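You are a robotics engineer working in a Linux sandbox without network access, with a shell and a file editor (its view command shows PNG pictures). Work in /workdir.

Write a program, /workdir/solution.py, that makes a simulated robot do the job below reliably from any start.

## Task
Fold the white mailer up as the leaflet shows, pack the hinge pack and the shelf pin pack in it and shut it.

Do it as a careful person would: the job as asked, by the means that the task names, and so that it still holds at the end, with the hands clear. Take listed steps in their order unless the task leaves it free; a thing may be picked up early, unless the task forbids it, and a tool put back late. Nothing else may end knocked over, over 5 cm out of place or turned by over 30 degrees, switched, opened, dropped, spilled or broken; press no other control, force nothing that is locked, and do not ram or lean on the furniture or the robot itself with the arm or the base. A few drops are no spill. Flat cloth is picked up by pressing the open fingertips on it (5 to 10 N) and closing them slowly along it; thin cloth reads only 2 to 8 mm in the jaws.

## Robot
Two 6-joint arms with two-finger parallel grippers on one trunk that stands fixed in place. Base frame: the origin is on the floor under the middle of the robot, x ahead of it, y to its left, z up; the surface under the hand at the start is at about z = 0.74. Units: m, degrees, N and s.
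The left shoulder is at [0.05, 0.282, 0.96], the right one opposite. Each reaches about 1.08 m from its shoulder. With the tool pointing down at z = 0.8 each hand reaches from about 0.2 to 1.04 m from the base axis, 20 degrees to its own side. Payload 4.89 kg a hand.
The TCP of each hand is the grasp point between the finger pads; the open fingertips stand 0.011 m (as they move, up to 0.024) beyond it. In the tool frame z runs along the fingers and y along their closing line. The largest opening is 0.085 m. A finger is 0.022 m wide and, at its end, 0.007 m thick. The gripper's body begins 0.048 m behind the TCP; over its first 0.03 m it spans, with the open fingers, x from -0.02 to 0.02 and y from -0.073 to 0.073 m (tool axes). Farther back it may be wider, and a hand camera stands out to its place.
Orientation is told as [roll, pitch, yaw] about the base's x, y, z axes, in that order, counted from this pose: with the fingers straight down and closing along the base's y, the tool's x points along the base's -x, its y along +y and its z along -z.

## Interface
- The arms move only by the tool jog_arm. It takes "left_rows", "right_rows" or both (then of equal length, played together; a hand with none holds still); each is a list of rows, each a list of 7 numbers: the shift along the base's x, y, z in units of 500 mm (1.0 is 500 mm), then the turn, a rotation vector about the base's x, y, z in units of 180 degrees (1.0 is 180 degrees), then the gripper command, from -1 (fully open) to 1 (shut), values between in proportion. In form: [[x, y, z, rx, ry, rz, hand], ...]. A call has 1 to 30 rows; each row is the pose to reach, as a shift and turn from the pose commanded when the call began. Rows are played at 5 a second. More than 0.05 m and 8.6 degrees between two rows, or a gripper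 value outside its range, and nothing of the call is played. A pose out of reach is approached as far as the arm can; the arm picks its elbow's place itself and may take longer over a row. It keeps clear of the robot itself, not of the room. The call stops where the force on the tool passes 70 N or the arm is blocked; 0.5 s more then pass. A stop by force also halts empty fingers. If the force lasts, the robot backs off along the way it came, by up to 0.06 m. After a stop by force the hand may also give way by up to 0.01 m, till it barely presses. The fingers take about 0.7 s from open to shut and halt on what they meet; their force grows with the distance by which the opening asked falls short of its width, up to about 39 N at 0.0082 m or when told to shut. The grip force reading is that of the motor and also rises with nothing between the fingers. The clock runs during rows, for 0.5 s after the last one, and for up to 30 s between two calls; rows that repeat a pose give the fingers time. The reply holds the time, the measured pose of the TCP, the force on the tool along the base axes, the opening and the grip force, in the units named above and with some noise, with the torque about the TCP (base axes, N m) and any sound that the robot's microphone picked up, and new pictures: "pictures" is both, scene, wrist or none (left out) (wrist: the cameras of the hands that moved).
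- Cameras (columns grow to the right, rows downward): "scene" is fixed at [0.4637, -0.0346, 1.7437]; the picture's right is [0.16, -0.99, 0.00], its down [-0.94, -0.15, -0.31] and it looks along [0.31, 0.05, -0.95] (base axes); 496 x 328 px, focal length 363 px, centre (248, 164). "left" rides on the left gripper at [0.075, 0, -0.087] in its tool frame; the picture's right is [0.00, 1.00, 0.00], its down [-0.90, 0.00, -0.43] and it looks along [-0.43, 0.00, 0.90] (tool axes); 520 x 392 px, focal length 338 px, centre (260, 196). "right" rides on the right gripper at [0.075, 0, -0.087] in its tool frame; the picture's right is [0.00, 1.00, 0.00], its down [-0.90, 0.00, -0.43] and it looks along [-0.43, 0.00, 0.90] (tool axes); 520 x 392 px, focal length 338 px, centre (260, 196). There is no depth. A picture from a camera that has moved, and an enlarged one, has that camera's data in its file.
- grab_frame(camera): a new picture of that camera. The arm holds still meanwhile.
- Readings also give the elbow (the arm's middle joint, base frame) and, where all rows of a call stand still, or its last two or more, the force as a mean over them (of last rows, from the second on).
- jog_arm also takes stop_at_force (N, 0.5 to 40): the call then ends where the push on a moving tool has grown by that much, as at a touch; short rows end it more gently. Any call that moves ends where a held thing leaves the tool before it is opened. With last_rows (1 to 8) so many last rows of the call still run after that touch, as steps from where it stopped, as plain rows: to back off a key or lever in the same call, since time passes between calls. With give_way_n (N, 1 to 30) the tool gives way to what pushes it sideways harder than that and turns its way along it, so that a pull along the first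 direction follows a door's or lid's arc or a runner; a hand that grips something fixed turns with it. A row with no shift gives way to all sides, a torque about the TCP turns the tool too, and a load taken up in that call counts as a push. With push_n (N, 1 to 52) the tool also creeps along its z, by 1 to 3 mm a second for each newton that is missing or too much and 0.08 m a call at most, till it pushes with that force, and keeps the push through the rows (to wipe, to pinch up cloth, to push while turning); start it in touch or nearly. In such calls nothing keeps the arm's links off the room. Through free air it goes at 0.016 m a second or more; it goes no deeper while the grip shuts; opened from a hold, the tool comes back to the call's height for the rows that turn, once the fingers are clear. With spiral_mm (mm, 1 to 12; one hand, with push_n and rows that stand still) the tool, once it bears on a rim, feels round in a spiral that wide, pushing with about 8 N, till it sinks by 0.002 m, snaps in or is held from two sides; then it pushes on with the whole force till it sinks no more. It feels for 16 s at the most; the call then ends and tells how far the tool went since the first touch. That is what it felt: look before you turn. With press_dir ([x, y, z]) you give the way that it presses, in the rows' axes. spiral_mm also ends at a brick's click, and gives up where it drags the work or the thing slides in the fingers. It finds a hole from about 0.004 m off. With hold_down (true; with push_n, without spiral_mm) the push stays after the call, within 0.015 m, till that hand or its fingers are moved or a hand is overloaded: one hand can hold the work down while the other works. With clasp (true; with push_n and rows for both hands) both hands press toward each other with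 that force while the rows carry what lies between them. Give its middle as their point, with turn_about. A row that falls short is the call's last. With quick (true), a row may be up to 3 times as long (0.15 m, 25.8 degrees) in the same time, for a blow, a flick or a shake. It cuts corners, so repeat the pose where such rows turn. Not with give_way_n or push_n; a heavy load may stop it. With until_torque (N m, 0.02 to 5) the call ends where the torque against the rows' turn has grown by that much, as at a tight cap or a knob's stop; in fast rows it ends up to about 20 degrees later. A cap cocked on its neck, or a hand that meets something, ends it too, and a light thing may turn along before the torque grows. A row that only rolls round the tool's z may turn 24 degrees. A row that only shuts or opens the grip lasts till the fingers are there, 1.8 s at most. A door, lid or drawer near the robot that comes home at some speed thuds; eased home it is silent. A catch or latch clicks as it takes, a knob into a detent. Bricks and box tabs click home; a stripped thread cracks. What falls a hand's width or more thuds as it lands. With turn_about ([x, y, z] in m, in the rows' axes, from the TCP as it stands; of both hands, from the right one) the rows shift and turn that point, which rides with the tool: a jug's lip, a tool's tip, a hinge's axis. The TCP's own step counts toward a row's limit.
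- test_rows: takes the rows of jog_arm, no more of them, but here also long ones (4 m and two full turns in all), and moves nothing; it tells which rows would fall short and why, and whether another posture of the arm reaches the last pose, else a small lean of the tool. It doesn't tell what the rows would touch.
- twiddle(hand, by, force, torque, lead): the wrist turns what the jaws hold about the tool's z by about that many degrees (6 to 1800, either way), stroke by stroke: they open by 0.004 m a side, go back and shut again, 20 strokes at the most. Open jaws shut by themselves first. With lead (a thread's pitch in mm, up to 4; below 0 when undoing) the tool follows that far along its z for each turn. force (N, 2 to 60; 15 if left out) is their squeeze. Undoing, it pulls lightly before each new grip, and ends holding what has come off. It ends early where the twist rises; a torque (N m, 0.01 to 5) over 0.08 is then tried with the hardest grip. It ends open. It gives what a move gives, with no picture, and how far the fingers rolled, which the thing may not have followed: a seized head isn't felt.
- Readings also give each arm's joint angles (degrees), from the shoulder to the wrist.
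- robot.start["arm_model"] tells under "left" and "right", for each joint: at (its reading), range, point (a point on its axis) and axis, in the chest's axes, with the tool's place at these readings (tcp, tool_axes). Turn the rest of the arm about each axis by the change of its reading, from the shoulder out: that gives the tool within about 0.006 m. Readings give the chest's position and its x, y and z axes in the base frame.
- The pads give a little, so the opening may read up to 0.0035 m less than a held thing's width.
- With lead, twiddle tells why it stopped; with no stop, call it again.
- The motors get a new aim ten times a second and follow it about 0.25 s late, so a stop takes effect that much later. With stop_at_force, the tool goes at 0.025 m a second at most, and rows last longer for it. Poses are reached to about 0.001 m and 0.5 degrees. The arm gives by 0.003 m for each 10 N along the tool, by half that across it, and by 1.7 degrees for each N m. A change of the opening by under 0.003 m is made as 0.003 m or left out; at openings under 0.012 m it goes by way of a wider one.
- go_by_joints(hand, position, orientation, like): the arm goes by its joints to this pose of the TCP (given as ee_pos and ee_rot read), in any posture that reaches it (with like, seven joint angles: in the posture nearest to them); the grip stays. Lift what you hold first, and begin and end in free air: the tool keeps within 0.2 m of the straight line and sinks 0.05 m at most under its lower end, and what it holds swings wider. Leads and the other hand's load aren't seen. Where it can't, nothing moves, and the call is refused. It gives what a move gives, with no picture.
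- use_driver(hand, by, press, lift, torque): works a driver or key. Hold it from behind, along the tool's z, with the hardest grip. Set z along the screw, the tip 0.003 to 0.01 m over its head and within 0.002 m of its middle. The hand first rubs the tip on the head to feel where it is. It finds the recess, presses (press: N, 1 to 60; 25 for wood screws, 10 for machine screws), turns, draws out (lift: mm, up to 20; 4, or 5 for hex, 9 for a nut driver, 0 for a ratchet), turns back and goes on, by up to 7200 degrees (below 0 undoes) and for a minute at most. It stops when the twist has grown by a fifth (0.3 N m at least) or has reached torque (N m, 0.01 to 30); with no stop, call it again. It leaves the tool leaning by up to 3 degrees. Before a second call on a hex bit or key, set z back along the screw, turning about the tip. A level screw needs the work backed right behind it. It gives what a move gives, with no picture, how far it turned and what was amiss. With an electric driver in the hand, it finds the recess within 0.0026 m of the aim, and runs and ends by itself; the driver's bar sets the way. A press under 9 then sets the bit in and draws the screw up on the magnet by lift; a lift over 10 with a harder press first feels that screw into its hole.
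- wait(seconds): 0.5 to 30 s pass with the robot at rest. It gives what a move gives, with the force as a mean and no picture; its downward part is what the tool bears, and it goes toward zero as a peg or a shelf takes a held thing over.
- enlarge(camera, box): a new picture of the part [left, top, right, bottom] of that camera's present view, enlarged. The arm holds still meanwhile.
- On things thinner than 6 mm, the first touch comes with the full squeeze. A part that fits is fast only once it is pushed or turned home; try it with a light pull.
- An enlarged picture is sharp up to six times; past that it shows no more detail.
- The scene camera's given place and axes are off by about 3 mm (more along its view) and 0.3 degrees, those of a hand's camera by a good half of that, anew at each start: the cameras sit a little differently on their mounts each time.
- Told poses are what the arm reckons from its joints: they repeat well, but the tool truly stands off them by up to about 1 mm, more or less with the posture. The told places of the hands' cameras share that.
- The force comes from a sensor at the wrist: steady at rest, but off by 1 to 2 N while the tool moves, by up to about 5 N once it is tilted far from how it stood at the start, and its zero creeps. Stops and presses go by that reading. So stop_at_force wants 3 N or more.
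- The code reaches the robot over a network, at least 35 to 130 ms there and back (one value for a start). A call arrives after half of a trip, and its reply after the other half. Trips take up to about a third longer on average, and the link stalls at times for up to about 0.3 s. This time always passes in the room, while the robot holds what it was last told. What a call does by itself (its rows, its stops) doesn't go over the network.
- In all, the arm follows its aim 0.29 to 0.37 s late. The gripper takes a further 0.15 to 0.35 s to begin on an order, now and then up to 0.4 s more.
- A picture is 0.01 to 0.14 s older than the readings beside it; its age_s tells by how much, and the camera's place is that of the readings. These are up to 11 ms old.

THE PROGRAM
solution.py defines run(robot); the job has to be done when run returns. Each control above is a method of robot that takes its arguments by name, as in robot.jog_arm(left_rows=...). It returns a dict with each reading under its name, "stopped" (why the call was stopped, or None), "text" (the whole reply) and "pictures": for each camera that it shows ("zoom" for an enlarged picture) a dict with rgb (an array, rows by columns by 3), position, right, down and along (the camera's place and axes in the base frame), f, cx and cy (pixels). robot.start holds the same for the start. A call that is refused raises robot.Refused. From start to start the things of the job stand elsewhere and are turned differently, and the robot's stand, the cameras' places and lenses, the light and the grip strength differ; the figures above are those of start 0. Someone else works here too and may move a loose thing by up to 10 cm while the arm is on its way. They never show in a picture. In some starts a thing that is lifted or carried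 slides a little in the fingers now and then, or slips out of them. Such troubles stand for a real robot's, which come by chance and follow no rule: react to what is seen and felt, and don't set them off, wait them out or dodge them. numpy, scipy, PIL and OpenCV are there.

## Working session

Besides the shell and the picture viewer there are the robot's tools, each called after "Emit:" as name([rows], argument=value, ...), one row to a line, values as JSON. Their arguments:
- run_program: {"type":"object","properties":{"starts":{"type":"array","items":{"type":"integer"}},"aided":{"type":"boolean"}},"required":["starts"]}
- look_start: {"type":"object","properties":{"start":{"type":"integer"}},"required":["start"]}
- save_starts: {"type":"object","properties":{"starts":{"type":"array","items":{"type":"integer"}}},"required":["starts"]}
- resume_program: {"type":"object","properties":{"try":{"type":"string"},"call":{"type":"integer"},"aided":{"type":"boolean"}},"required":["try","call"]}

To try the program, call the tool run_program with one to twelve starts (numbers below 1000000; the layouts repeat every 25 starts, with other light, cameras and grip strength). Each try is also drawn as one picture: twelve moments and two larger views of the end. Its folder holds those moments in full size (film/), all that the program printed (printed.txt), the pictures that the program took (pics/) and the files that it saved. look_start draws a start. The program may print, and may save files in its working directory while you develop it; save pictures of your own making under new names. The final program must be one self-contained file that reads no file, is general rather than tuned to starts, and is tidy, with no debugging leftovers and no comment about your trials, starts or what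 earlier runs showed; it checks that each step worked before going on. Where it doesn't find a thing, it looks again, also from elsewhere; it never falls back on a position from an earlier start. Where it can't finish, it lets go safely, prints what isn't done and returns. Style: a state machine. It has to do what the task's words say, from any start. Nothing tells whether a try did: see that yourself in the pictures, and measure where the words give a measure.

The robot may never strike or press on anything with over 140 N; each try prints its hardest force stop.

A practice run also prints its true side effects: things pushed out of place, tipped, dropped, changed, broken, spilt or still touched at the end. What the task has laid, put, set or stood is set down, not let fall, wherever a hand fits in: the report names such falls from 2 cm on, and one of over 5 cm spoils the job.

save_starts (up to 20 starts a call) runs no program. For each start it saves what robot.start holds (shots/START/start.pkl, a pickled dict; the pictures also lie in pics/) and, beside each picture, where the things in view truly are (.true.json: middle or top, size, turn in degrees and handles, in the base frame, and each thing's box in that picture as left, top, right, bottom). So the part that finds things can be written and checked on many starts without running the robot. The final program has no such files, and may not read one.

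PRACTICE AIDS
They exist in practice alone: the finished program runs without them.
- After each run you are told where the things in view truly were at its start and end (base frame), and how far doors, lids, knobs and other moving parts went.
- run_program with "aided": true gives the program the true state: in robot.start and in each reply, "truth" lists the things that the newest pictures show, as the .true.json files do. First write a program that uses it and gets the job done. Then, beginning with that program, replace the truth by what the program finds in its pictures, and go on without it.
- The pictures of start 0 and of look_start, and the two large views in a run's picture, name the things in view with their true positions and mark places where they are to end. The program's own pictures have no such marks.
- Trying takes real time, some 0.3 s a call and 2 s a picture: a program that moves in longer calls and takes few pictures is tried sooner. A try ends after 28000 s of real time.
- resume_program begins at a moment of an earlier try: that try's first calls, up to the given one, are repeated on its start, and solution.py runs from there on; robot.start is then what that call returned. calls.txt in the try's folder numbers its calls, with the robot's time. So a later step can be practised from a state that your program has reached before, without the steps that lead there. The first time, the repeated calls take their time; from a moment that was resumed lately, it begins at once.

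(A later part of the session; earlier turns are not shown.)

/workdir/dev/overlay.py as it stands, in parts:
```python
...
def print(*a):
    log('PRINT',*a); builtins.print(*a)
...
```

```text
truly, at the end (base frame, m): white mailer middle [0.69, -0.004, 0.741], turned -94.0 degrees; white mailer right wall top middle [0.683, -0.099, 0.794], turned to 91.9 degrees (shut 90.0, open 0.0); white mailer lid middle [0.69, -0.004, 0.792], turned to 91.3 degrees (shut 90.0, open 0.0); white mailer right lid wing middle [0.684, -0.089, 0.773], turned to 95.4 degrees (shut 90.0, open 0.0); white mailer right inner wall middle [0.683, -0.095, 0.769], turned to 87.4 degrees (shut 90.0, open 0.0); white mailer right outer wall middle [0.682, -0.102, 0.768], turned to 89.5 degrees (shut 90.0, open 0.0); white mailer left wall top middle [0.697, 0.091, 0.794], turned to 92.3 degrees (shut 90.0, open 0.0); white mailer front wall middle [0.638, 0.0, 0.768], turned to 89.1 degrees (shut 90.0, open 0.0); white mailer tuck flap middle [0.641, 0.0, 0.767], turned to 88.2 degrees (shut 90.0, open 0.0); white mailer left front ear middle [0.668, 0.093, 0.767], turned to 89.4 degrees (shut 90.0, open 0.0); white mailer back wall middle [0.741, -0.008, 0.768], turned to 91.3 degrees (shut 90.0, open 0.0); white mailer left lid wing middle [0.697, 0.081, 0.773], turned to 95.7 degrees (shut 90.0, open 0.0); white mailer left inner wall middle [0.697, 0.087, 0.769], turned to 86.9 degrees (shut 90.0, open 0.0); white mailer left outer wall middle [0.698, 0.095, 0.768], turned to 89.5 degrees (shut 90.0, open 0.0)
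truly, parts that move: white mailer left front ear turns from 90 (shut) to 0 (open) degrees: -0 at the start, -38.5 to 164.5 on the way, 89.4 at the end; white mailer left inner wall turns from 90 (shut) to 0 (open) degrees: -0 at the start, -0 to 109.2 on the way, 86.9 at the end; white mailer left wall top turns from 90 (shut) to 0 (open) degrees: -0 at the start, -0 to 98.6 on the way, 92.3 at the end; white mailer tuck flap turns from 90 (shut) to 0 (open) degrees: -0 at the start, -6.6 to 117.7 on the way, 88.2 at the end; white mailer left outer wall turns from 90 (shut) to 0 (open) degrees: -0 at the start, -0 to 90.5 on the way, 89.5 at the end; white mailer front wall turns from 90 (shut) to 0 (open) degrees: 0 at the start, -2 to 149.3 on the way, 89.1 at the end; white mailer lid turns from 90 (shut) to 0 (open) degrees: -0 at the start, -29 to 91.3 on the way, 91.3 at the end; white mailer left lid wing turns from 90 (shut) to 0 (open) degrees: 0 at the start, 0 to 163.5 on the way, 95.7 at the end
The mailer is folded, packed and shut.

start 1049: the program ran to its end; ended at 566 s after 261 calls; force stops 0; side effects: none; picture: runs/081_start1049/film.png
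truly, at the start (base frame, m): white mailer middle [0.68, 0.054, 0.741], turned 164.0 degrees; hinge pack middle [0.68, 0.289, 0.749], turned 98.0 degrees; white mailer inside top [0.679, 0.051, 0.743], turned 164.0 degrees; shelf pin pack middle [0.642, -0.316, 0.749], turned 135.0 degrees; white mailer right front ear middle [0.589, 0.161, 0.741], turned to -0.0 degrees (shut 90.0, open 0.0); white mailer tuck flap middle [0.616, -0.164, 0.741], turned to -0.0 degrees (shut 90.0, open 0.0); white mailer front wall middle [0.701, 0.129, 0.741], turned to 0.0 degrees (shut 90.0, open 0.0); white mailer lid middle [0.637, -0.094, 0.741], turned to -0.0 degrees (shut 90.0, open 0.0); white mailer left lid wing middle [0.738, -0.124, 0.741], turned to 0.0 degrees (shut 90.0, open 0.0); white mailer right outer wall middle [0.56, 0.089, 0.741], turned to -0.0 degrees (shut 90.0, open 0.0); white mailer right wall top middle [0.531, 0.098, 0.741], turned to -0.0 degrees (shut 90.0, open 0.0); white mailer right inner wall middle [0.503, 0.106, 0.741], turned to -0.0 degrees (shut 90.0, open 0.0); white mailer right lid wing middle [0.535, -0.065, 0.741], turned to 0.0 degrees (shut 90.0, open 0.0); white mailer back wall middle [0.658, -0.021, 0.741], turned to -0.0 degrees (shut 90.0, open 0.0); white mailer left back ear middle [0.771, -0.052, 0.741], turned to 0.0 degrees (shut 90.0, open 0.0); white mailer right back ear middle [0.546, 0.014, 0.741], turned to 0.0 degrees (shut 90.0, open 0.0)
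truly, at the end (base frame, m): white mailer middle [0.593, -0.001, 0.741], turned -91.0 degrees; white mailer right wall top middle [0.591, -0.096, 0.794], turned to 91.1 degrees (shut 90.0, open 0.0); white mailer lid middle [0.593, -0.001, 0.792], turned to 91.2 degrees (shut 90.0, open 0.0); white mailer right lid wing middle [0.592, -0.086, 0.773], turned to 95.5 degrees (shut 90.0, open 0.0); white mailer right inner wall middle [0.591, -0.092, 0.769], turned to 88.1 degrees (shut 90.0, open 0.0); white mailer right outer wall middle [0.591, -0.099, 0.768], turned to 89.5 degrees (shut 90.0, open 0.0); white mailer left wall top middle [0.594, 0.095, 0.794], turned to 92.4 degrees (shut 90.0, open 0.0); white mailer front wall middle [0.541, 0.0, 0.768], turned to 89.1 degrees (shut 90.0, open 0.0); white mailer tuck flap middle [0.544, 0.0, 0.767], turned to 88.3 degrees (shut 90.0, open 0.0); white mailer left front ear middle [0.565, 0.095, 0.767], turned to 89.4 degrees (shut 90.0, open 0.0); white mailer back wall middle [0.644, -0.002, 0.768], turned to 91.4 degrees (shut 90.0, open 0.0); white mailer left lid wing middle [0.595, 0.084, 0.773], turned to 96.2 degrees (shut 90.0, open 0.0); white mailer left inner wall middle [0.594, 0.091, 0.769], turned to 86.8 degrees (shut 90.0, open 0.0); white mailer left outer wall middle [0.594, 0.098, 0.768], turned to 89.5 degrees (shut 90.0, open 0.0)
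truly, parts that move: white mailer right front ear turns from 90 (shut) to 0 (open) degrees: -0 at the start, -33.4 to 162.6 on the way, 89.4 at the end; white mailer tuck flap turns from 90 (shut) to 0 (open) degrees: -0 at the start, -2.2 to 120.8 on the way, 88.3 at the end; white mailer front wall turns from 90 (shut) to 0 (open) degrees: 0 at the start, -2.1 to 148.1 on the way, 89.1 at the end; white mailer lid turns from 90 (shut) to 0 (open) degrees: -0 at the start, -29.7 to 91.3 on the way, 91.2 at the end; white mailer left lid wing turns from 90 (shut) to 0 (open) degrees: 0 at the start, 0 to 164.8 on the way, 96.2 at the end; white mailer right outer wall turns from 90 (shut) to 0 (open) degrees: -0 at the start, -0.1 to 90.5 on the way, 89.5 at the end; white mailer right wall top turns from 90 (shut) to 0 (open) degrees: -0 at the start, -0 to 98.9 on the way, 91.1 at the end; white mailer right inner wall turns from 90 (shut) to 0 (open) degrees: -0 at the start, -0 to 109 on the way, 88.1 at the end
The mailer is folded, packed and shut.

start 1050: the program ran to its end; ended at 562 s after 257 calls; force stops 0; side effects: none; picture: runs/081_start1050/film.png
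truly, at the start (base frame, m): white mailer middle [0.789, 0.016, 0.741], turned -127.0 degrees; hinge pack middle [0.84, 0.315, 0.749], turned 48.0 degrees; white mailer inside top [0.792, 0.014, 0.743], turned -127.0 degrees; shelf pin pack middle [0.735, -0.278, 0.749], turned -173.0 degrees; white mailer right inner wall middle [0.678, -0.131, 0.741], turned to 0.0 degrees (shut 90.0, open 0.0); white mailer right wall top middle [0.696, -0.108, 0.741], turned to -0.0 degrees (shut 90.0, open 0.0); white mailer right outer wall middle [0.714, -0.084, 0.741], turned to -0.0 degrees (shut 90.0, open 0.0); white mailer right front ear middle [0.657, -0.031, 0.741], turned to -0.0 degrees (shut 90.0, open 0.0); white mailer left front ear middle [0.798, 0.156, 0.741], turned to -0.0 degrees (shut 90.0, open 0.0); white mailer right back ear middle [0.78, -0.123, 0.741], turned to 0.0 degrees (shut 90.0, open 0.0); white mailer front wall middle [0.726, 0.063, 0.741], turned to 0.0 degrees (shut 90.0, open 0.0); white mailer right lid wing middle [0.849, -0.162, 0.741], turned to 0.0 degrees (shut 90.0, open 0.0)
truly, at the end (base frame, m): white mailer middle [0.696, 0.001, 0.741], turned -91.0 degrees; hinge pack middle [0.701, 0.03, 0.752], turned -2.0 degrees; white mailer right wall top middle [0.694, -0.094, 0.794], turned to 91.6 degrees (shut 90.0, open 0.0); white mailer lid middle [0.696, 0.001, 0.792], turned to 91.3 degrees (shut 90.0, open 0.0); white mailer right lid wing middle [0.695, -0.085, 0.773], turned to 95.0 degrees (shut 90.0, open 0.0); white mailer right inner wall middle [0.694, -0.091, 0.769], turned to 87.6 degrees (shut 90.0, open 0.0); white mailer right outer wall middle [0.694, -0.098, 0.768], turned to 89.5 degrees (shut 90.0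, open 0.0); white mailer left wall top middle [0.699, 0.096, 0.794], turned to 92.5 degrees (shut 90.0, open 0.0); white mailer front wall middle [0.644, 0.002, 0.768], turned to 89.1 degrees (shut 90.0, open 0.0); white mailer tuck flap middle [0.647, 0.002, 0.767], turned to 88.2 degrees (shut 90.0, open 0.0); white mailer left front ear middle [0.669, 0.097, 0.767], turned to 89.4 degrees (shut 90.0, open 0.0); white mailer back wall middle [0.747, -0.001, 0.768], turned to 91.4 degrees (shut 90.0, open 0.0); white mailer left lid wing middle [0.699, 0.086, 0.773], turned to 95.8 degrees (shut 90.0, open 0.0); white mailer left inner wall middle [0.698, 0.092, 0.769], turned to 86.7 degrees (shut 90.0, open 0.0); white mailer left outer wall middle [0.699, 0.099, 0.768], turned to 89.5 degrees (shut 90.0, open 0.0)
truly, parts that move: white mailer right inner wall turns from 90 (shut) to 0 (open) degrees: 0 at the start, 0 to 109.3 on the way, 87.6 at the end; white mailer right wall top turns from 90 (shut) to 0 (open) degrees: -0 at the start, -0 to 98.8 on the way, 91.6 at the end; white mailer right outer wall turns from 90 (shut) to 0 (open) degrees: -0 at the start, -0 to 90.5 on the way, 89.5 at the end; white mailer right front ear turns from 90 (shut) to 0 (open) degrees: -0 at the start, -37.1 to 168.4 on the way, 89.4 at the end; white mailer left front ear turns from 90 (shut) to 0 (open) degrees: -0 at the start, -37.1 to 161.6 on the way, 89.4 at the end; white mailer right back ear turns from 90 (shut) to 0 (open) degrees: 0 at the start, -6.5 to 159.5 on the way, 89.4 at the end; white mailer front wall turns from 90 (shut) to 0 (open) degrees: 0 at the start, -2.3 to 149 on the way, 89.1 at the end; white mailer right lid wing turns from 90 (shut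) to 0 (open) degrees: 0 at the start, 0 to 162.2 on the way, 95 at the end
The mailer is folded, packed and shut.

start 1051: the program ran to its end; ended at 521 s after 245 calls; force stops 0; side effects: none; picture: runs/081_start1051/film.png
truly, at the start (base frame, m): white mailer middle [0.667, 0.011, 0.741], turned -76.0 degrees; hinge pack middle [0.775, 0.277, 0.749], turned -5.0 degrees; white mailer inside top [0.671, 0.012, 0.743], turned -76.0 degrees; shelf pin pack middle [0.895, -0.24, 0.749], turned 44.0 degrees; white mailer left inner wall middle [0.624, 0.19, 0.741], turned to 0.0 degrees (shut 90.0, open 0.0); white mailer left wall top middle [0.631, 0.162, 0.741], turned to -0.0 degrees (shut 90.0, open 0.0); white mailer right front ear middle [0.621, -0.121, 0.741], turned to -0.0 degrees (shut 90.0, open 0.0); white mailer left outer wall middle [0.638, 0.133, 0.741], turned to -0.0 degrees (shut 90.0, open 0.0); white mailer left back ear middle [0.714, 0.143, 0.741], turned to 0.0 degrees (shut 90.0, open 0.0); white mailer left front ear middle [0.565, 0.107, 0.741], turned to -0.0 degrees (shut 90.0, open 0.0); white mailer right inner wall middle [0.711, -0.167, 0.741], turned to 0.0 degrees (shut 90.0, open 0.0); white mailer right wall top middle [0.704, -0.139, 0.741], turned to -0.0 degrees (shut 90.0, open 0.0); white mailer right outer wall middle [0.697, -0.11, 0.741], turned to -0.0 degrees (shut 90.0, open 0.0); white mailer left lid wing middle [0.793, 0.151, 0.741], turned to 0.0 degrees (shut 90.0, open 0.0); white mailer front wall middle [0.592, -0.007, 0.741], turned to 0.0 degrees (shut 90.0, open 0.0); white mailer right back ear middle [0.77, -0.085, 0.741], turned to 0.0 degrees (shut 90.0, open 0.0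)
truly, at the end (base frame, m): white mailer middle [0.641, 0.001, 0.741], turned -91.0 degrees; shelf pin pack middle [0.643, -0.027, 0.752], turned -1.0 degrees; white mailer right wall top middle [0.639, -0.094, 0.795], turned to 90.0 degrees (shut 90.0, open 0.0); white mailer lid middle [0.641, 0.001, 0.792], turned to 91.4 degrees (shut 90.0, open 0.0); white mailer right lid wing middle [0.64, -0.084, 0.773], turned to 94.9 degrees (shut 90.0, open 0.0); white mailer right inner wall middle [0.639, -0.09, 0.769], turned to 89.3 degrees (shut 90.0, open 0.0); white mailer right outer wall middle [0.639, -0.097, 0.768], turned to 89.5 degrees (shut 90.0, open 0.0); white mailer left wall top middle [0.642, 0.096, 0.794], turned to 92.7 degrees (shut 90.0, open 0.0); white mailer front wall middle [0.589, 0.002, 0.768], turned to 89.3 degrees (shut 90.0, open 0.0); white mailer tuck flap middle [0.592, 0.002, 0.767], turned to 88.0 degrees (shut 90.0, open 0.0); white mailer left front ear middle [0.613, 0.097, 0.767], turned to 89.4 degrees (shut 90.0, open 0.0); white mailer back wall middle [0.692, 0.0, 0.768], turned to 91.2 degrees (shut 90.0, open 0.0); white mailer left lid wing middle [0.643, 0.087, 0.773], turned to 94.2 degrees (shut 90.0, open 0.0); white mailer left inner wall middle [0.642, 0.093, 0.768], turned to 86.5 degrees (shut 90.0, open 0.0); white mailer left outer wall middle [0.642, 0.1, 0.768], turned to 89.5 degrees (shut 90.0, open 0.0)
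truly, parts that move: white mailer left inner wall turns from 90 (shut) to 0 (open) degrees: 0 at the start, 0 to 108.9 on the way, 86.5 at the end; white mailer left wall top turns from 90 (shut) to 0 (open) degrees: -0 at the start, -0 to 99.1 on the way, 92.7 at the end; white mailer right front ear turns from 90 (shut) to 0 (open) degrees: -0 at the start, -27.9 to 163.5 on the way, 89.4 at the end; white mailer left outer wall turns from 90 (shut) to 0 (open) degrees: -0 at the start, -0 to 90.5 on the way, 89.5 at the end; white mailer left back ear turns from 90 (shut) to 0 (open) degrees: 0 at the start, -6.5 to 159.6 on the way, 89.4 at the end; white mailer left front ear turns from 90 (shut) to 0 (open) degrees: -0 at the start, -27.9 to 168.6 on the way, 89.4 at the end; white mailer right inner wall turns from 90 (shut) to 0 (open) degrees: 0 at the start, 0 to 108.9 on the way, 89.3 at the end; white mailer right wall top turns from 90 (shut) to 0 (open) degrees: -0 at the start, -0 to 98.1 on the way, 90 at the end
The mailer is folded, packed and shut.
```

```bash
cd /workdir && cat endm.py && python3 endm.py 081 && python3 -c "
from PIL import Image; print(Image.open('pics/end.png').size)"
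```

```text
import sys,glob,os
from PIL import Image, ImageDraw
# for each try: the look with both packs in (before the flaps), the look before shutting, and the last look
ds=[d for p in sys.argv[1:] for d in sorted(glob.glob(f'/workdir/runs/{p}_start*'))]
box=(130,20,400,260); w,h=box[2]-box[0],box[3]-box[1]; cols=2
M=Image.new('RGB',(w*3*cols,h*((len(ds)+cols-1)//cols)))
for k,d in enumerate(ds):
    fs=sorted(glob.glob(d+'/pics/*_right.png'))
    for j,f in enumerate((fs[-5],fs[-2],fs[-1])):
        im=Image.open(f).convert('RGB').crop(box); dr=ImageDraw.Draw(im); dr.rectangle((0,0,90,11),fill=0); dr.text((1,0),d.split('start')[-1]+' '+os.path.basename(f)[:3],fill=(255,255,0))
        M.paste(im,(((k%cols)*3+j)*w,(k//cols)*h))
M.save('/workdir/pics/end.png')
(1620, 1440)
```

View /workdir/pics/end.png

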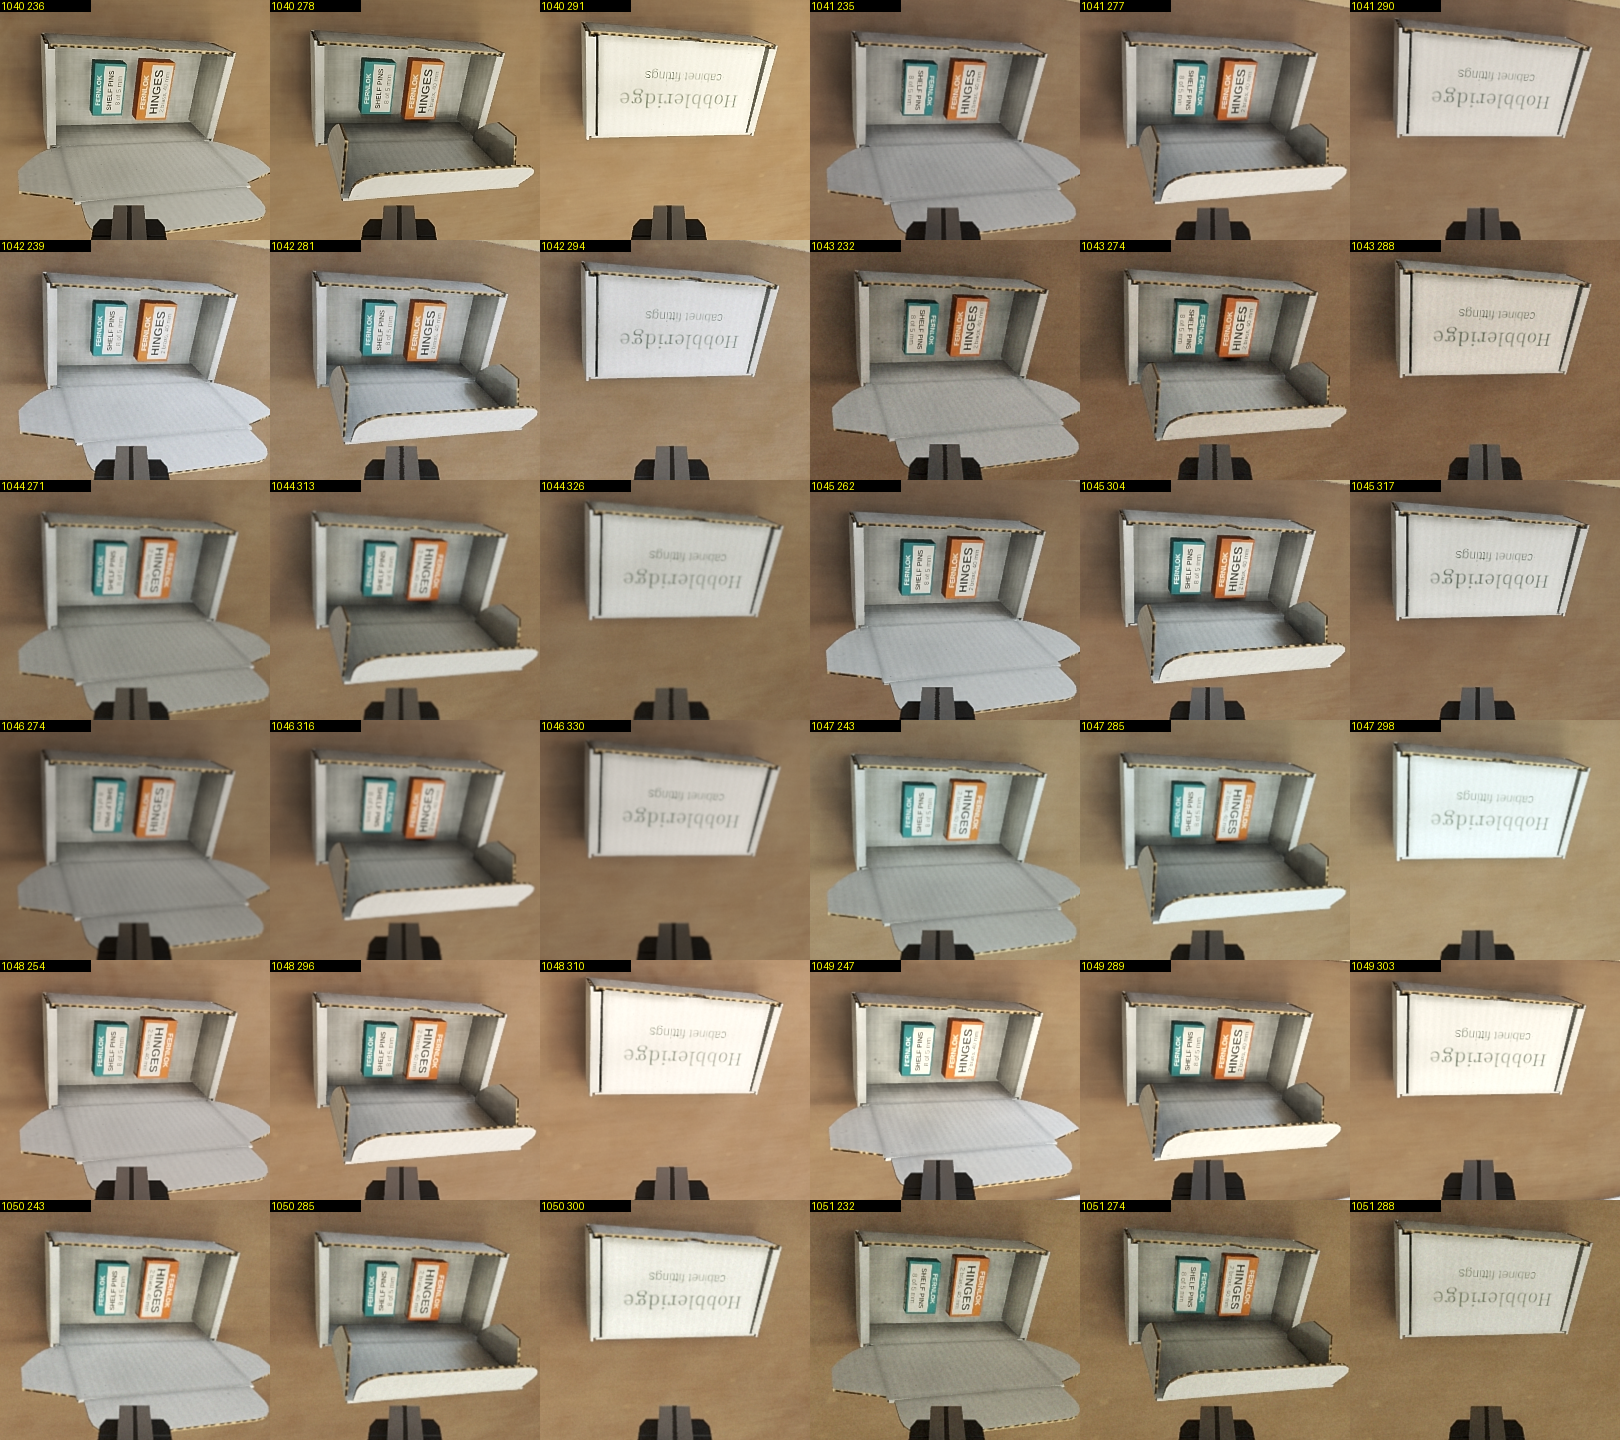

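View /workdir/runs/081_start1046/film.png

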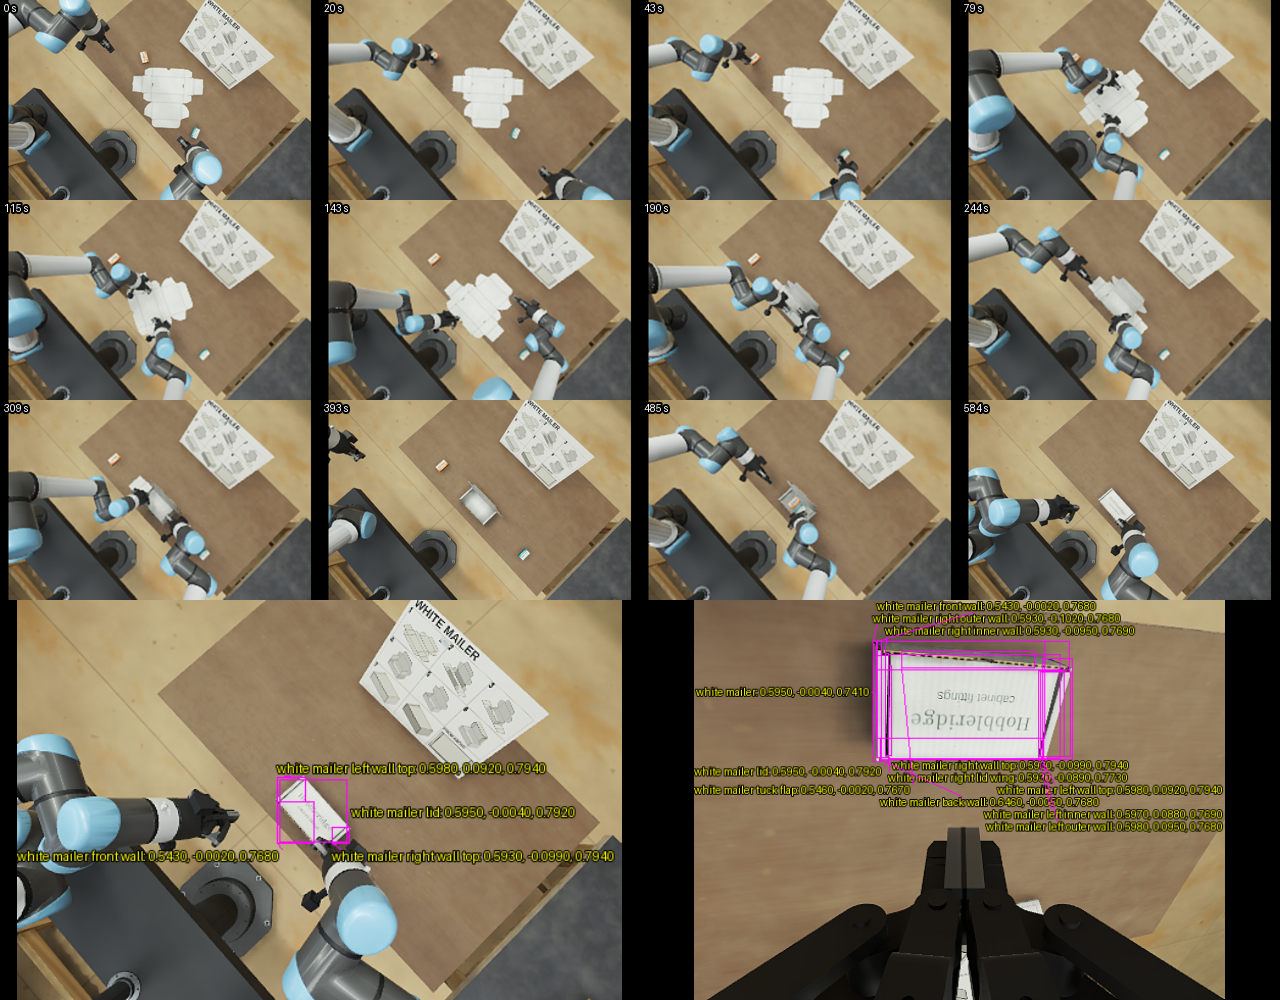

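```bash
cd /workdir && cat runs/081_start1046/printed.txt; ls runs/081_start1046; grep -nE 'stop|grab_frame|test_rows' runs/081_start1046/calls.txt | sed -n '1,200p' | cut -c1-150 | tail -50
```

```text
In "pack", the fingers met something beside the hinge pack.
The mailer is folded, packed and shut.
calls.txt
film
film.png
pics
printed.txt
solution.py
52:52 75.9 s grab_frame
58:58 93.5 s grab_frame
59:59 93.5 s grab_frame
65:65 111.9 s grab_frame
66:66 112.0 s grab_frame
72:72 125.3 s grab_frame
73:73 125.4 s grab_frame
79:79 135.5 s grab_frame
80:80 135.6 s grab_frame
82:82 138.5 s grab_frame
83:83 138.5 s grab_frame
95:95 169.6 s grab_frame
96:96 169.7 s grab_frame
106:106 196.4 s grab_frame
107:107 196.5 s grab_frame
122:122 237.8 s grab_frame
123:123 237.8 s grab_frame
138:138 279.7 s grab_frame
139:139 279.8 s grab_frame
175:175 371.8 s grab_frame
176:176 371.8 s grab_frame
177:177 376.4 s test_rows
178:178 376.4 s test_rows
181:181 380.1 s grab_frame
183:183 381.2 s grab_frame
188:188 390.1 s grab_frame
189:189 390.2 s grab_frame
191:191 393.2 s grab_frame
195:195 396.3 s grab_frame
196:196 396.4 s grab_frame
197:197 396.7 s test_rows
198:198 396.8 s test_rows
201:201 400.0 s grab_frame
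203:203 401.2 s grab_frame
215:215 420.4 s grab_frame
216:216 420.5 s grab_frame
217:217 420.8 s test_rows
218:218 420.9 s test_rows
221:221 424.3 s grab_frame
223:223 425.5 s grab_frame
235:235 445.7 s grab_frame
236:236 445.7 s grab_frame
247:247 475.5 s grab_frame
248:248 475.6 s grab_frame
259:259 506.4 s grab_frame
260:260 506.5 s grab_frame
273:273 544.3 s grab_frame
274:274 544.4 s grab_frame
286:286 584.4 s grab_frame
287:287 584.5 s grab_frame
```

Emit:
run_program(starts=[1052,1053,1054,1055,1056,1057,1058,1059,1060,1061,1062,1063], aided=false)

```text
start 1052: the program ran to its end; ended at 594 s after 284 calls; force stops 0; side effects: none; picture: runs/082_start1052/film.png
truly, at the start (base frame, m): white mailer middle [0.772, -0.094, 0.741], turned -150.0 degrees; hinge pack middle [0.934, 0.307, 0.749], turned -57.0 degrees; white mailer inside top [0.774, -0.097, 0.743], turned -150.0 degrees; shelf pin pack middle [0.672, -0.311, 0.749], turned 5.0 degrees; white mailer right inner wall middle [0.612, -0.185, 0.741], turned to -0.0 degrees (shut 90.0, open 0.0); white mailer right back ear middle [0.708, -0.218, 0.741], turned to 0.0 degrees (shut 90.0, open 0.0); white mailer right wall top middle [0.637, -0.171, 0.741], turned to -0.0 degrees (shut 90.0, open 0.0); white mailer right outer wall middle [0.663, -0.156, 0.741], turned to -0.0 degrees (shut 90.0, open 0.0); white mailer right lid wing middle [0.756, -0.281, 0.741], turned to 0.0 degrees (shut 90.0, open 0.0); white mailer right front ear middle [0.632, -0.085, 0.741], turned to -0.0 degrees (shut 90.0, open 0.0); white mailer back wall middle [0.81, -0.162, 0.741], turned to -0.0 degrees (shut 90.0, open 0.0); white mailer lid middle [0.848, -0.228, 0.741], turned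 to -0.0 degrees (shut 90.0, open 0.0); white mailer front wall middle [0.733, -0.026, 0.741], turned to 0.0 degrees (shut 90.0, open 0.0); white mailer left front ear middle [0.835, 0.031, 0.741], turned to -0.0 degrees (shut 90.0, open 0.0); white mailer tuck flap middle [0.884, -0.291, 0.741], turned to -0.0 degrees (shut 90.0, open 0.0); white mailer left back ear middle [0.911, -0.102, 0.741], turned to 0.0 degrees (shut 90.0, open 0.0)
truly, at the end (base frame, m): white mailer middle [0.693, 0.001, 0.741], turned -93.0 degrees; shelf pin pack middle [0.697, -0.028, 0.752], turned -3.0 degrees; white mailer right wall top middle [0.688, -0.094, 0.794], turned to 92.1 degrees (shut 90.0, open 0.0); white mailer lid middle [0.694, 0.001, 0.792], turned to 91.3 degrees (shut 90.0, open 0.0); white mailer right lid wing middle [0.689, -0.084, 0.773], turned to 95.0 degrees (shut 90.0, open 0.0); white mailer right inner wall middle [0.688, -0.09, 0.769], turned to 87.1 degrees (shut 90.0, open 0.0); white mailer right outer wall middle [0.688, -0.097, 0.768], turned to 89.5 degrees (shut 90.0, open 0.0); white mailer right back ear middle [0.717, -0.095, 0.766], turned to 89.4 degrees (shut 90.0, open 0.0); white mailer left wall top middle [0.698, 0.096, 0.794], turned to 92.3 degrees (shut 90.0, open 0.0); white mailer front wall middle [0.641, 0.004, 0.768], turned to 89.1 degrees (shut 90.0, open 0.0); white mailer tuck flap middle [0.644, 0.004, 0.767], turned to 88.2 degrees (shut 90.0, open 0.0); white mailer left front ear middle [0.669, 0.098, 0.767], turned to 89.4 degrees (shut 90.0, open 0.0); white mailer back wall middle [0.744, -0.001, 0.768], turned to 91.3 degrees (shut 90.0, open 0.0); white mailer left lid wing middle [0.698, 0.086, 0.773], turned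 to 95.9 degrees (shut 90.0, open 0.0); white mailer left inner wall middle [0.698, 0.093, 0.769], turned to 86.9 degrees (shut 90.0, open 0.0); white mailer left outer wall middle [0.698, 0.1, 0.768], turned to 89.5 degrees (shut 90.0, open 0.0)
truly, parts that move: white mailer right inner wall turns from 90 (shut) to 0 (open) degrees: -0 at the start, -0 to 109.6 on the way, 87.1 at the end; white mailer right back ear turns from 90 (shut) to 0 (open) degrees: 0 at the start, -6.7 to 160.8 on the way, 89.4 at the end; white mailer right wall top turns from 90 (shut) to 0 (open) degrees: -0 at the start, -0 to 98.7 on the way, 92.1 at the end; white mailer right outer wall turns from 90 (shut) to 0 (open) degrees: -0 at the start, -0 to 90.5 on the way, 89.5 at the end; white mailer right lid wing turns from 90 (shut) to 0 (open) degrees: 0 at the start, 0 to 163.4 on the way, 95 at the end; white mailer right front ear turns from 90 (shut) to 0 (open) degrees: -0 at the start, -38.2 to 164.1 on the way, 89.4 at the end; white mailer back wall turns from 90 (shut) to 0 (open) degrees: -0 at the start, -0 to 137.9 on the way, 91.3 at the end; white mailer lid turns from 90 (shut) to 0 (open) degrees: -0 at the start, -29.1 to 91.3 on the way, 91.3 at the end
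In "make_room", the shelf pin pack is not between the fingers.
The mailer is folded, packed and shut.

start 1053: the program ran to its end; ended at 541 s after 252 calls; force stops 0; side effects: none; picture: runs/082_start1053/film.png
truly, at the start (base frame, m): white mailer middle [0.777, 0.101, 0.741], turned -136.0 degrees; hinge pack middle [0.626, 0.276, 0.749], turned -171.0 degrees; white mailer inside top [0.78, 0.098, 0.743], turned -136.0 degrees; shelf pin pack middle [0.728, -0.237, 0.749], turned -144.0 degrees; white mailer right inner wall middle [0.644, -0.026, 0.741], turned to 0.0 degrees (shut 90.0, open 0.0); white mailer right wall top middle [0.665, -0.006, 0.741], turned to -0.0 degrees (shut 90.0, open 0.0); white mailer right outer wall middle [0.687, 0.014, 0.741], turned to -0.0 degrees (shut 90.0, open 0.0); white mailer right back ear middle [0.745, -0.036, 0.741], turned to 0.0 degrees (shut 90.0, open 0.0); white mailer left front ear middle [0.809, 0.237, 0.741], turned to -0.0 degrees (shut 90.0, open 0.0); white mailer right front ear middle [0.639, 0.075, 0.741], turned to -0.0 degrees (shut 90.0, open 0.0); white mailer right lid wing middle [0.807, -0.085, 0.741], turned to 0.0 degrees (shut 90.0, open 0.0); white mailer front wall middle [0.723, 0.157, 0.741], turned to 0.0 degrees (shut 90.0, open 0.0); white mailer left wall top middle [0.889, 0.208, 0.741], turned to -0.0 degrees (shut 90.0, open 0.0); white mailer left outer wall middle [0.867, 0.187, 0.741], turned to -0.0 degrees (shut 90.0, open 0.0); white mailer left inner wall middle [0.91, 0.228, 0.741], turned to 0.0 degrees (shut 90.0, open 0.0)
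truly, at the end (base frame, m): white mailer middle [0.639, -0.004, 0.741], turned -92.0 degrees; white mailer inside top [0.643, -0.004, 0.743], turned -92.0 degrees; white mailer right wall top middle [0.635, -0.099, 0.794], turned to 92.0 degrees (shut 90.0, open 0.0); white mailer lid middle [0.639, -0.004, 0.792], turned to 91.3 degrees (shut 90.0, open 0.0); white mailer right lid wing middle [0.636, -0.09, 0.773], turned to 94.5 degrees (shut 90.0, open 0.0); white mailer right inner wall middle [0.635, -0.096, 0.769], turned to 87.2 degrees (shut 90.0, open 0.0); white mailer right outer wall middle [0.635, -0.103, 0.768], turned to 89.5 degrees (shut 90.0, open 0.0); white mailer left wall top middle [0.643, 0.091, 0.794], turned to 93.5 degrees (shut 90.0, open 0.0); white mailer front wall middle [0.587, -0.002, 0.768], turned to 89.2 degrees (shut 90.0, open 0.0); white mailer tuck flap middle [0.59, -0.002, 0.767], turned to 88.2 degrees (shut 90.0, open 0.0); white mailer left front ear middle [0.613, 0.092, 0.767], turned to 89.4 degrees (shut 90.0, open 0.0); white mailer back wall middle [0.69, -0.006, 0.768], turned to 91.3 degrees (shut 90.0, open 0.0); white mailer left lid wing middle [0.643, 0.08, 0.773], turned to 96.5 degrees (shut 90.0, open 0.0); white mailer left inner wall middle [0.643, 0.087, 0.768], turned to 85.7 degrees (shut 90.0, open 0.0); white mailer left outer wall middle [0.643, 0.094, 0.768], turned to 89.5 degrees (shut 90.0, open 0.0)
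truly, parts that move: white mailer right inner wall turns from 90 (shut) to 0 (open) degrees: 0 at the start, 0 to 108.7 on the way, 87.2 at the end; white mailer right wall top turns from 90 (shut) to 0 (open) degrees: -0 at the start, -0 to 98.3 on the way, 92 at the end; white mailer right outer wall turns from 90 (shut) to 0 (open) degrees: -0 at the start, -0 to 90.5 on the way, 89.5 at the end; white mailer right back ear turns from 90 (shut) to 0 (open) degrees: 0 at the start, -6.7 to 158.4 on the way, 89.4 at the end; white mailer left front ear turns from 90 (shut) to 0 (open) degrees: -0 at the start, -32.5 to 161.3 on the way, 89.4 at the end; white mailer right front ear turns from 90 (shut) to 0 (open) degrees: -0 at the start, -32.5 to 163.5 on the way, 89.4 at the end; white mailer right lid wing turns from 90 (shut) to 0 (open) degrees: 0 at the start, 0 to 161.7 on the way, 94.5 at the end; white mailer front wall turns from 90 (shut) to 0 (open) degrees: 0 at the start, -2.3 to 147.9 on the way, 89.2 at the end
The mailer is folded, packed and shut.

start 1054: the program ran to its end; ended at 155 s after 152 calls; force stops 0; side effects: none; picture: runs/082_start1054/film.png
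truly, at the start (base frame, m): white mailer middle [0.732, -0.009, 0.741], turned 148.0 degrees; hinge pack middle [0.765, 0.38, 0.749], turned 3.0 degrees; white mailer inside top [0.73, -0.012, 0.743], turned 148.0 degrees; shelf pin pack middle [0.971, -0.128, 0.749], turned 83.0 degrees; white mailer left lid wing middle [0.739, -0.197, 0.741], turned to 0.0 degrees (shut 90.0, open 0.0); white mailer tuck flap middle [0.611, -0.201, 0.741], turned to -0.0 degrees (shut 90.0, open 0.0); white mailer lid middle [0.65, -0.14, 0.741], turned to -0.0 degrees (shut 90.0, open 0.0); white mailer left back ear middle [0.791, -0.136, 0.741], turned to 0.0 degrees (shut 90.0, open 0.0); white mailer back wall middle [0.691, -0.075, 0.741], turned to -0.0 degrees (shut 90.0, open 0.0); white mailer right lid wing middle [0.56, -0.084, 0.741], turned to 0.0 degrees (shut 90.0, open 0.0); white mailer left outer wall middle [0.838, -0.076, 0.741], turned to -0.0 degrees (shut 90.0, open 0.0); white mailer left wall top middle [0.863, -0.092, 0.741], turned to -0.0 degrees (shut 90.0, open 0.0); white mailer left inner wall middle [0.888, -0.107, 0.741], turned to -0.0 degrees (shut 90.0, open 0.0); white mailer right front ear middle [0.674, 0.118, 0.741], turned to -0.0 degrees (shut 90.0, open 0.0); white mailer right back ear middle [0.592, -0.011, 0.741], turned to 0.0 degrees (shut 90.0, open 0.0); white mailer right inner wall middle [0.577, 0.089, 0.741], turned to 0.0 degrees (shut 90.0, open 0.0)
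truly, at the end (base frame, m): white mailer middle [0.732, -0.009, 0.741], turned 148.0 degrees; hinge pack middle [0.765, 0.38, 0.749], turned 3.0 degrees; white mailer inside top [0.73, -0.012, 0.743], turned 148.0 degrees; shelf pin pack middle [0.91, -0.199, 0.749], turned 84.0 degrees; white mailer tuck flap middle [0.611, -0.201, 0.741], turned to -0.0 degrees (shut 90.0, open 0.0); white mailer right lid wing middle [0.56, -0.084, 0.741], turned to 0.0 degrees (shut 90.0, open 0.0); white mailer right inner wall middle [0.577, 0.089, 0.741], turned to 0.0 degrees (shut 90.0, open 0.0)
truly, parts that move: white mailer left lid wing turns from 90 (shut) to 0 (open) degrees: 0 at the start, 0 to 0 on the way, 0 at the end; white mailer tuck flap turns from 90 (shut) to 0 (open) degrees: -0 at the start, -0 to -0 on the way, -0 at the end; white mailer lid turns from 90 (shut) to 0 (open) degrees: -0 at the start, -0 to -0 on the way, -0 at the end; white mailer left back ear turns from 90 (shut) to 0 (open) degrees: 0 at the start, 0 to 0 on the way, 0 at the end; white mailer back wall turns from 90 (shut) to 0 (open) degrees: -0 at the start, -0 to -0 on the way, -0 at the end; white mailer right lid wing turns from 90 (shut) to 0 (open) degrees: 0 at the start, 0 to 0 on the way, 0 at the end; white mailer left outer wall turns from 90 (shut) to 0 (open) degrees: -0 at the start, -0 to -0 on the way, -0 at the end; white mailer left wall top turns from 90 (shut) to 0 (open) degrees: -0 at the start, -0 to -0 on the way, -0 at the end
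In "make_room", the shelf pin pack is not between the fingers.
In "make_room", the shelf pin pack is no longer where it was.
In "make_room", the shelf pin pack is no longer where it was.
In "make_room", the shelf pin pack is no longer where it was.
In "make_room", the shelf pin pack is no longer where it was.
In "make_room", the shelf pin pack is no longer where it was.
In "make_room", the shelf pin pack is no longer where it was.
In "make_room", the shelf pin pack is no longer where it was.
In "make_room", the shelf pin pack is no longer where it was.
In "make_room", the shelf pin pack is no longer where it was.
Given up, since moving the shelf pin pack aside did not succeed in 10 tries. Not done: raising the back wall, raising the front wall, folding the ears in, locking the side walls, packing the packs, folding the lid's flaps, shutting the lid.

start 1055: the program ran to its end; ended at 523 s after 248 calls; force stops 0; side effects: none; picture: runs/082_start1055/film.png
truly, at the start (base frame, m): white mailer middle [0.695, -0.064, 0.741], turned -121.0 degrees; hinge pack middle [0.735, 0.212, 0.749], turned -102.0 degrees; white mailer inside top [0.699, -0.066, 0.743], turned -121.0 degrees; shelf pin pack middle [0.933, -0.343, 0.749], turned 149.0 degrees; white mailer right inner wall middle [0.601, -0.221, 0.741], turned to 0.0 degrees (shut 90.0, open 0.0); white mailer left front ear middle [0.69, 0.076, 0.741], turned to -0.0 degrees (shut 90.0, open 0.0); white mailer right wall top middle [0.615, -0.197, 0.741], turned to 0.0 degrees (shut 90.0, open 0.0); white mailer left inner wall middle [0.79, 0.094, 0.741], turned to 0.0 degrees (shut 90.0, open 0.0); white mailer left wall top middle [0.775, 0.069, 0.741], turned to -0.0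 degrees (shut 90.0, open 0.0); white mailer right outer wall middle [0.631, -0.171, 0.741], turned to -0.0 degrees (shut 90.0, open 0.0); white mailer right front ear middle [0.569, -0.125, 0.741], turned to -0.0 degrees (shut 90.0, open 0.0); white mailer left outer wall middle [0.76, 0.043, 0.741], turned to -0.0 degrees (shut 90.0, open 0.0); white mailer right back ear middle [0.701, -0.204, 0.741], turned to 0.0 degrees (shut 90.0, open 0.0); white mailer front wall middle [0.629, -0.024, 0.741], turned to 0.0 degrees (shut 90.0, open 0.0); white mailer left back ear middle [0.821, -0.003, 0.741], turned to 0.0 degrees (shut 90.0, open 0.0); white mailer right lid wing middle [0.774, -0.235, 0.741], turned to 0.0 degrees (shut 90.0, open 0.0)
truly, at the end (base frame, m): white mailer middle [0.643, -0.003, 0.741], turned -89.0 degrees; shelf pin pack middle [0.648, -0.032, 0.752], turned -179.0 degrees; white mailer right wall top middle [0.644, -0.098, 0.794], turned to 92.2 degrees (shut 90.0, open 0.0); white mailer lid middle [0.643, -0.003, 0.792], turned to 91.2 degrees (shut 90.0, open 0.0); white mailer right lid wing middle [0.645, -0.088, 0.773], turned to 94.3 degrees (shut 90.0, open 0.0); white mailer right inner wall middle [0.644, -0.094, 0.769], turned to 87.0 degrees (shut 90.0, open 0.0); white mailer right outer wall middle [0.644, -0.101, 0.768], turned to 89.5 degrees (shut 90.0, open 0.0); white mailer left wall top middle [0.641, 0.093, 0.794], turned to 92.7 degrees (shut 90.0, open 0.0); white mailer front wall middle [0.591, -0.004, 0.768], turned to 89.1 degrees (shut 90.0, open 0.0); white mailer tuck flap middle [0.594, -0.003, 0.767], turned to 88.3 degrees (shut 90.0, open 0.0); white mailer left front ear middle [0.611, 0.092,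 0.767], turned to 89.4 degrees (shut 90.0, open 0.0); white mailer back wall middle [0.693, -0.001, 0.768], turned to 91.4 degrees (shut 90.0, open 0.0); white mailer left lid wing middle [0.641, 0.083, 0.773], turned to 95.3 degrees (shut 90.0, open 0.0); white mailer left inner wall middle [0.641, 0.089, 0.768], turned to 86.5 degrees (shut 90.0, open 0.0); white mailer left outer wall middle [0.641, 0.096, 0.768], turned to 89.5 degrees (shut 90.0, open 0.0)
truly, parts that move: white mailer right inner wall turns from 90 (shut) to 0 (open) degrees: 0 at the start, 0 to 108.7 on the way, 87 at the end; white mailer left front ear turns from 90 (shut) to 0 (open) degrees: -0 at the start, -40 to 164.2 on the way, 89.4 at the end; white mailer right wall top turns from 90 (shut) to 0 (open) degrees: 0 at the start, 0 to 99.1 on the way, 92.2 at the end; white mailer left inner wall turns from 90 (shut) to 0 (open) degrees: 0 at the start, 0 to 109.5 on the way, 86.5 at the end; white mailer left wall top turns from 90 (shut) to 0 (open) degrees: -0 at the start, -0 to 98.7 on the way, 92.7 at the end; white mailer right outer wall turns from 90 (shut) to 0 (open) degrees: -0 at the start, -0 to 90.5 on the way, 89.5 at the end; white mailer right front ear turns from 90 (shut) to 0 (open) degrees: -0 at the start, -40 to 165.9 on the way, 89.4 at the end; white mailer left outer wall turns from 90 (shut) to 0 (open) degrees: -0 at the start, -0 to 90.5 on the way, 89.5 at the end
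The mailer is folded, packed and shut.

start 1056: the program ran to its end; ended at 558 s after 266 calls; force stops 0; side effects: none; picture: runs/082_start1056/film.png
truly, at the start (base frame, m): white mailer middle [0.799, 0.161, 0.741], turned -156.0 degrees; hinge pack middle [0.676, 0.368, 0.749], turned -108.0 degrees; white mailer inside top [0.801, 0.158, 0.743], turned -156.0 degrees; shelf pin pack middle [0.802, -0.16, 0.749], turned -2.0 degrees; white mailer right front ear middle [0.661, 0.185, 0.741], turned to -0.0 degrees (shut 90.0, open 0.0); white mailer front wall middle [0.768, 0.233, 0.741], turned to 0.0 degrees (shut 90.0, open 0.0); white mailer right outer wall middle [0.685, 0.111, 0.741], turned to -0.0 degrees (shut 90.0, open 0.0); white mailer right wall top middle [0.657, 0.099, 0.741], turned to -0.0 degrees (shut 90.0, open 0.0); white mailer right inner wall middle [0.631, 0.088, 0.741], turned to 0.0 degrees (shut 90.0, open 0.0); white mailer right lid wing middle [0.764, -0.023, 0.741], turned to 0.0 degrees (shut 90.0, open 0.0); white mailer right back ear middle [0.722, 0.044, 0.741], turned to 0.0 degrees (shut 90.0, open 0.0); white mailer left front ear middle [0.876, 0.278, 0.741], turned to -0.0 degrees (shut 90.0, open 0.0)
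truly, at the end (base frame, m): white mailer middle [0.646, -0.001, 0.741], turned -92.0 degrees; hinge pack middle [0.65, 0.028, 0.752], turned 177.0 degrees; white mailer right wall top middle [0.642, -0.096, 0.794], turned to 92.0 degrees (shut 90.0, open 0.0); white mailer lid middle [0.646, -0.001, 0.792], turned to 91.3 degrees (shut 90.0, open 0.0); white mailer right lid wing middle [0.643, -0.086, 0.773], turned to 95.0 degrees (shut 90.0, open 0.0); white mailer right inner wall middle [0.642, -0.092, 0.769], turned to 87.2 degrees (shut 90.0, open 0.0); white mailer right outer wall middle [0.642, -0.099, 0.768], turned to 89.5 degrees (shut 90.0, open 0.0); white mailer left wall top middle [0.65, 0.094, 0.794], turned to 93.4 degrees (shut 90.0, open 0.0); white mailer front wall middle [0.594, 0.001, 0.768], turned to 89.1 degrees (shut 90.0, open 0.0); white mailer tuck flap middle [0.597, 0.001, 0.767], turned to 88.2 degrees (shut 90.0, open 0.0); white mailer left front ear middle [0.62, 0.095, 0.767], turned to 89.4 degrees (shut 90.0, open 0.0); white mailer back wall middle [0.697, -0.003, 0.768], turned to 91.3 degrees (shut 90.0, open 0.0); white mailer left lid wing middle [0.65, 0.084, 0.773], turned to 96.2 degrees (shut 90.0, open 0.0); white mailer left inner wall middle [0.65, 0.09, 0.768], turned to 85.8 degrees (shut 90.0, open 0.0); white mailer left outer wall middle [0.65, 0.097, 0.768], turned to 89.5 degrees (shut 90.0, open 0.0)
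truly, parts that move: white mailer right front ear turns from 90 (shut) to 0 (open) degrees: -0 at the start, -41.8 to 164 on the way, 89.4 at the end; white mailer front wall turns from 90 (shut) to 0 (open) degrees: 0 at the start, -2.2 to 150.1 on the way, 89.1 at the end; white mailer right outer wall turns from 90 (shut) to 0 (open) degrees: -0 at the start, -0 to 90.5 on the way, 89.5 at the end; white mailer right wall top turns from 90 (shut) to 0 (open) degrees: -0 at the start, -0 to 98.7 on the way, 92 at the end; white mailer right inner wall turns from 90 (shut) to 0 (open) degrees: 0 at the start, 0 to 109.2 on the way, 87.2 at the end; white mailer right lid wing turns from 90 (shut) to 0 (open) degrees: 0 at the start, 0 to 163.7 on the way, 95 at the end; white mailer right back ear turns from 90 (shut) to 0 (open) degrees: 0 at the start, -6.7 to 160.3 on the way, 89.4 at the end; white mailer left front ear turns from 90 (shut) to 0 (open) degrees: -0 at the start, -41.8 to 164.7 on the way, 89.4 at the end
In "pack", the fingers met something beside the hinge pack.
The mailer is folded, packed and shut.

start 1057: the program ran to its end; ended at 524 s after 241 calls; force stops 0; side effects: none; picture: runs/082_start1057/film.png
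truly, at the start (base frame, m): white mailer middle [0.591, 0.133, 0.741], turned -89.0 degrees; hinge pack middle [0.771, 0.345, 0.749], turned 156.0 degrees; white mailer inside top [0.595, 0.134, 0.743], turned -89.0 degrees; shelf pin pack middle [0.861, -0.042, 0.749], turned 48.0 degrees; white mailer left inner wall middle [0.588, 0.317, 0.741], turned to 0.0 degrees (shut 90.0, open 0.0); white mailer left wall top middle [0.589, 0.288, 0.741], turned to 0.0 degrees (shut 90.0, open 0.0); white mailer left back ear middle [0.666, 0.252, 0.741], turned to 0.0 degrees (shut 90.0, open 0.0); white mailer left lid wing middle [0.745, 0.242, 0.741], turned to 0.0 degrees (shut 90.0, open 0.0); white mailer left outer wall middle [0.589, 0.258, 0.741], turned to -0.0 degrees (shut 90.0, open 0.0); white mailer left front ear middle [0.513, 0.25, 0.741], turned to -0.0 degrees (shut 90.0, open 0.0); white mailer back wall middle [0.669, 0.135, 0.741], turned to -0.0 degrees (shut 90.0, open 0.0); white mailer lid middle [0.745, 0.136, 0.741], turned to -0.0 degrees (shut 90.0, open 0.0); white mailer tuck flap middle [0.818, 0.137, 0.741], turned to -0.0 degrees (shut 90.0, open 0.0); white mailer front wall middle [0.513, 0.132, 0.741], turned to -0.0 degrees (shut 90.0, open 0.0)
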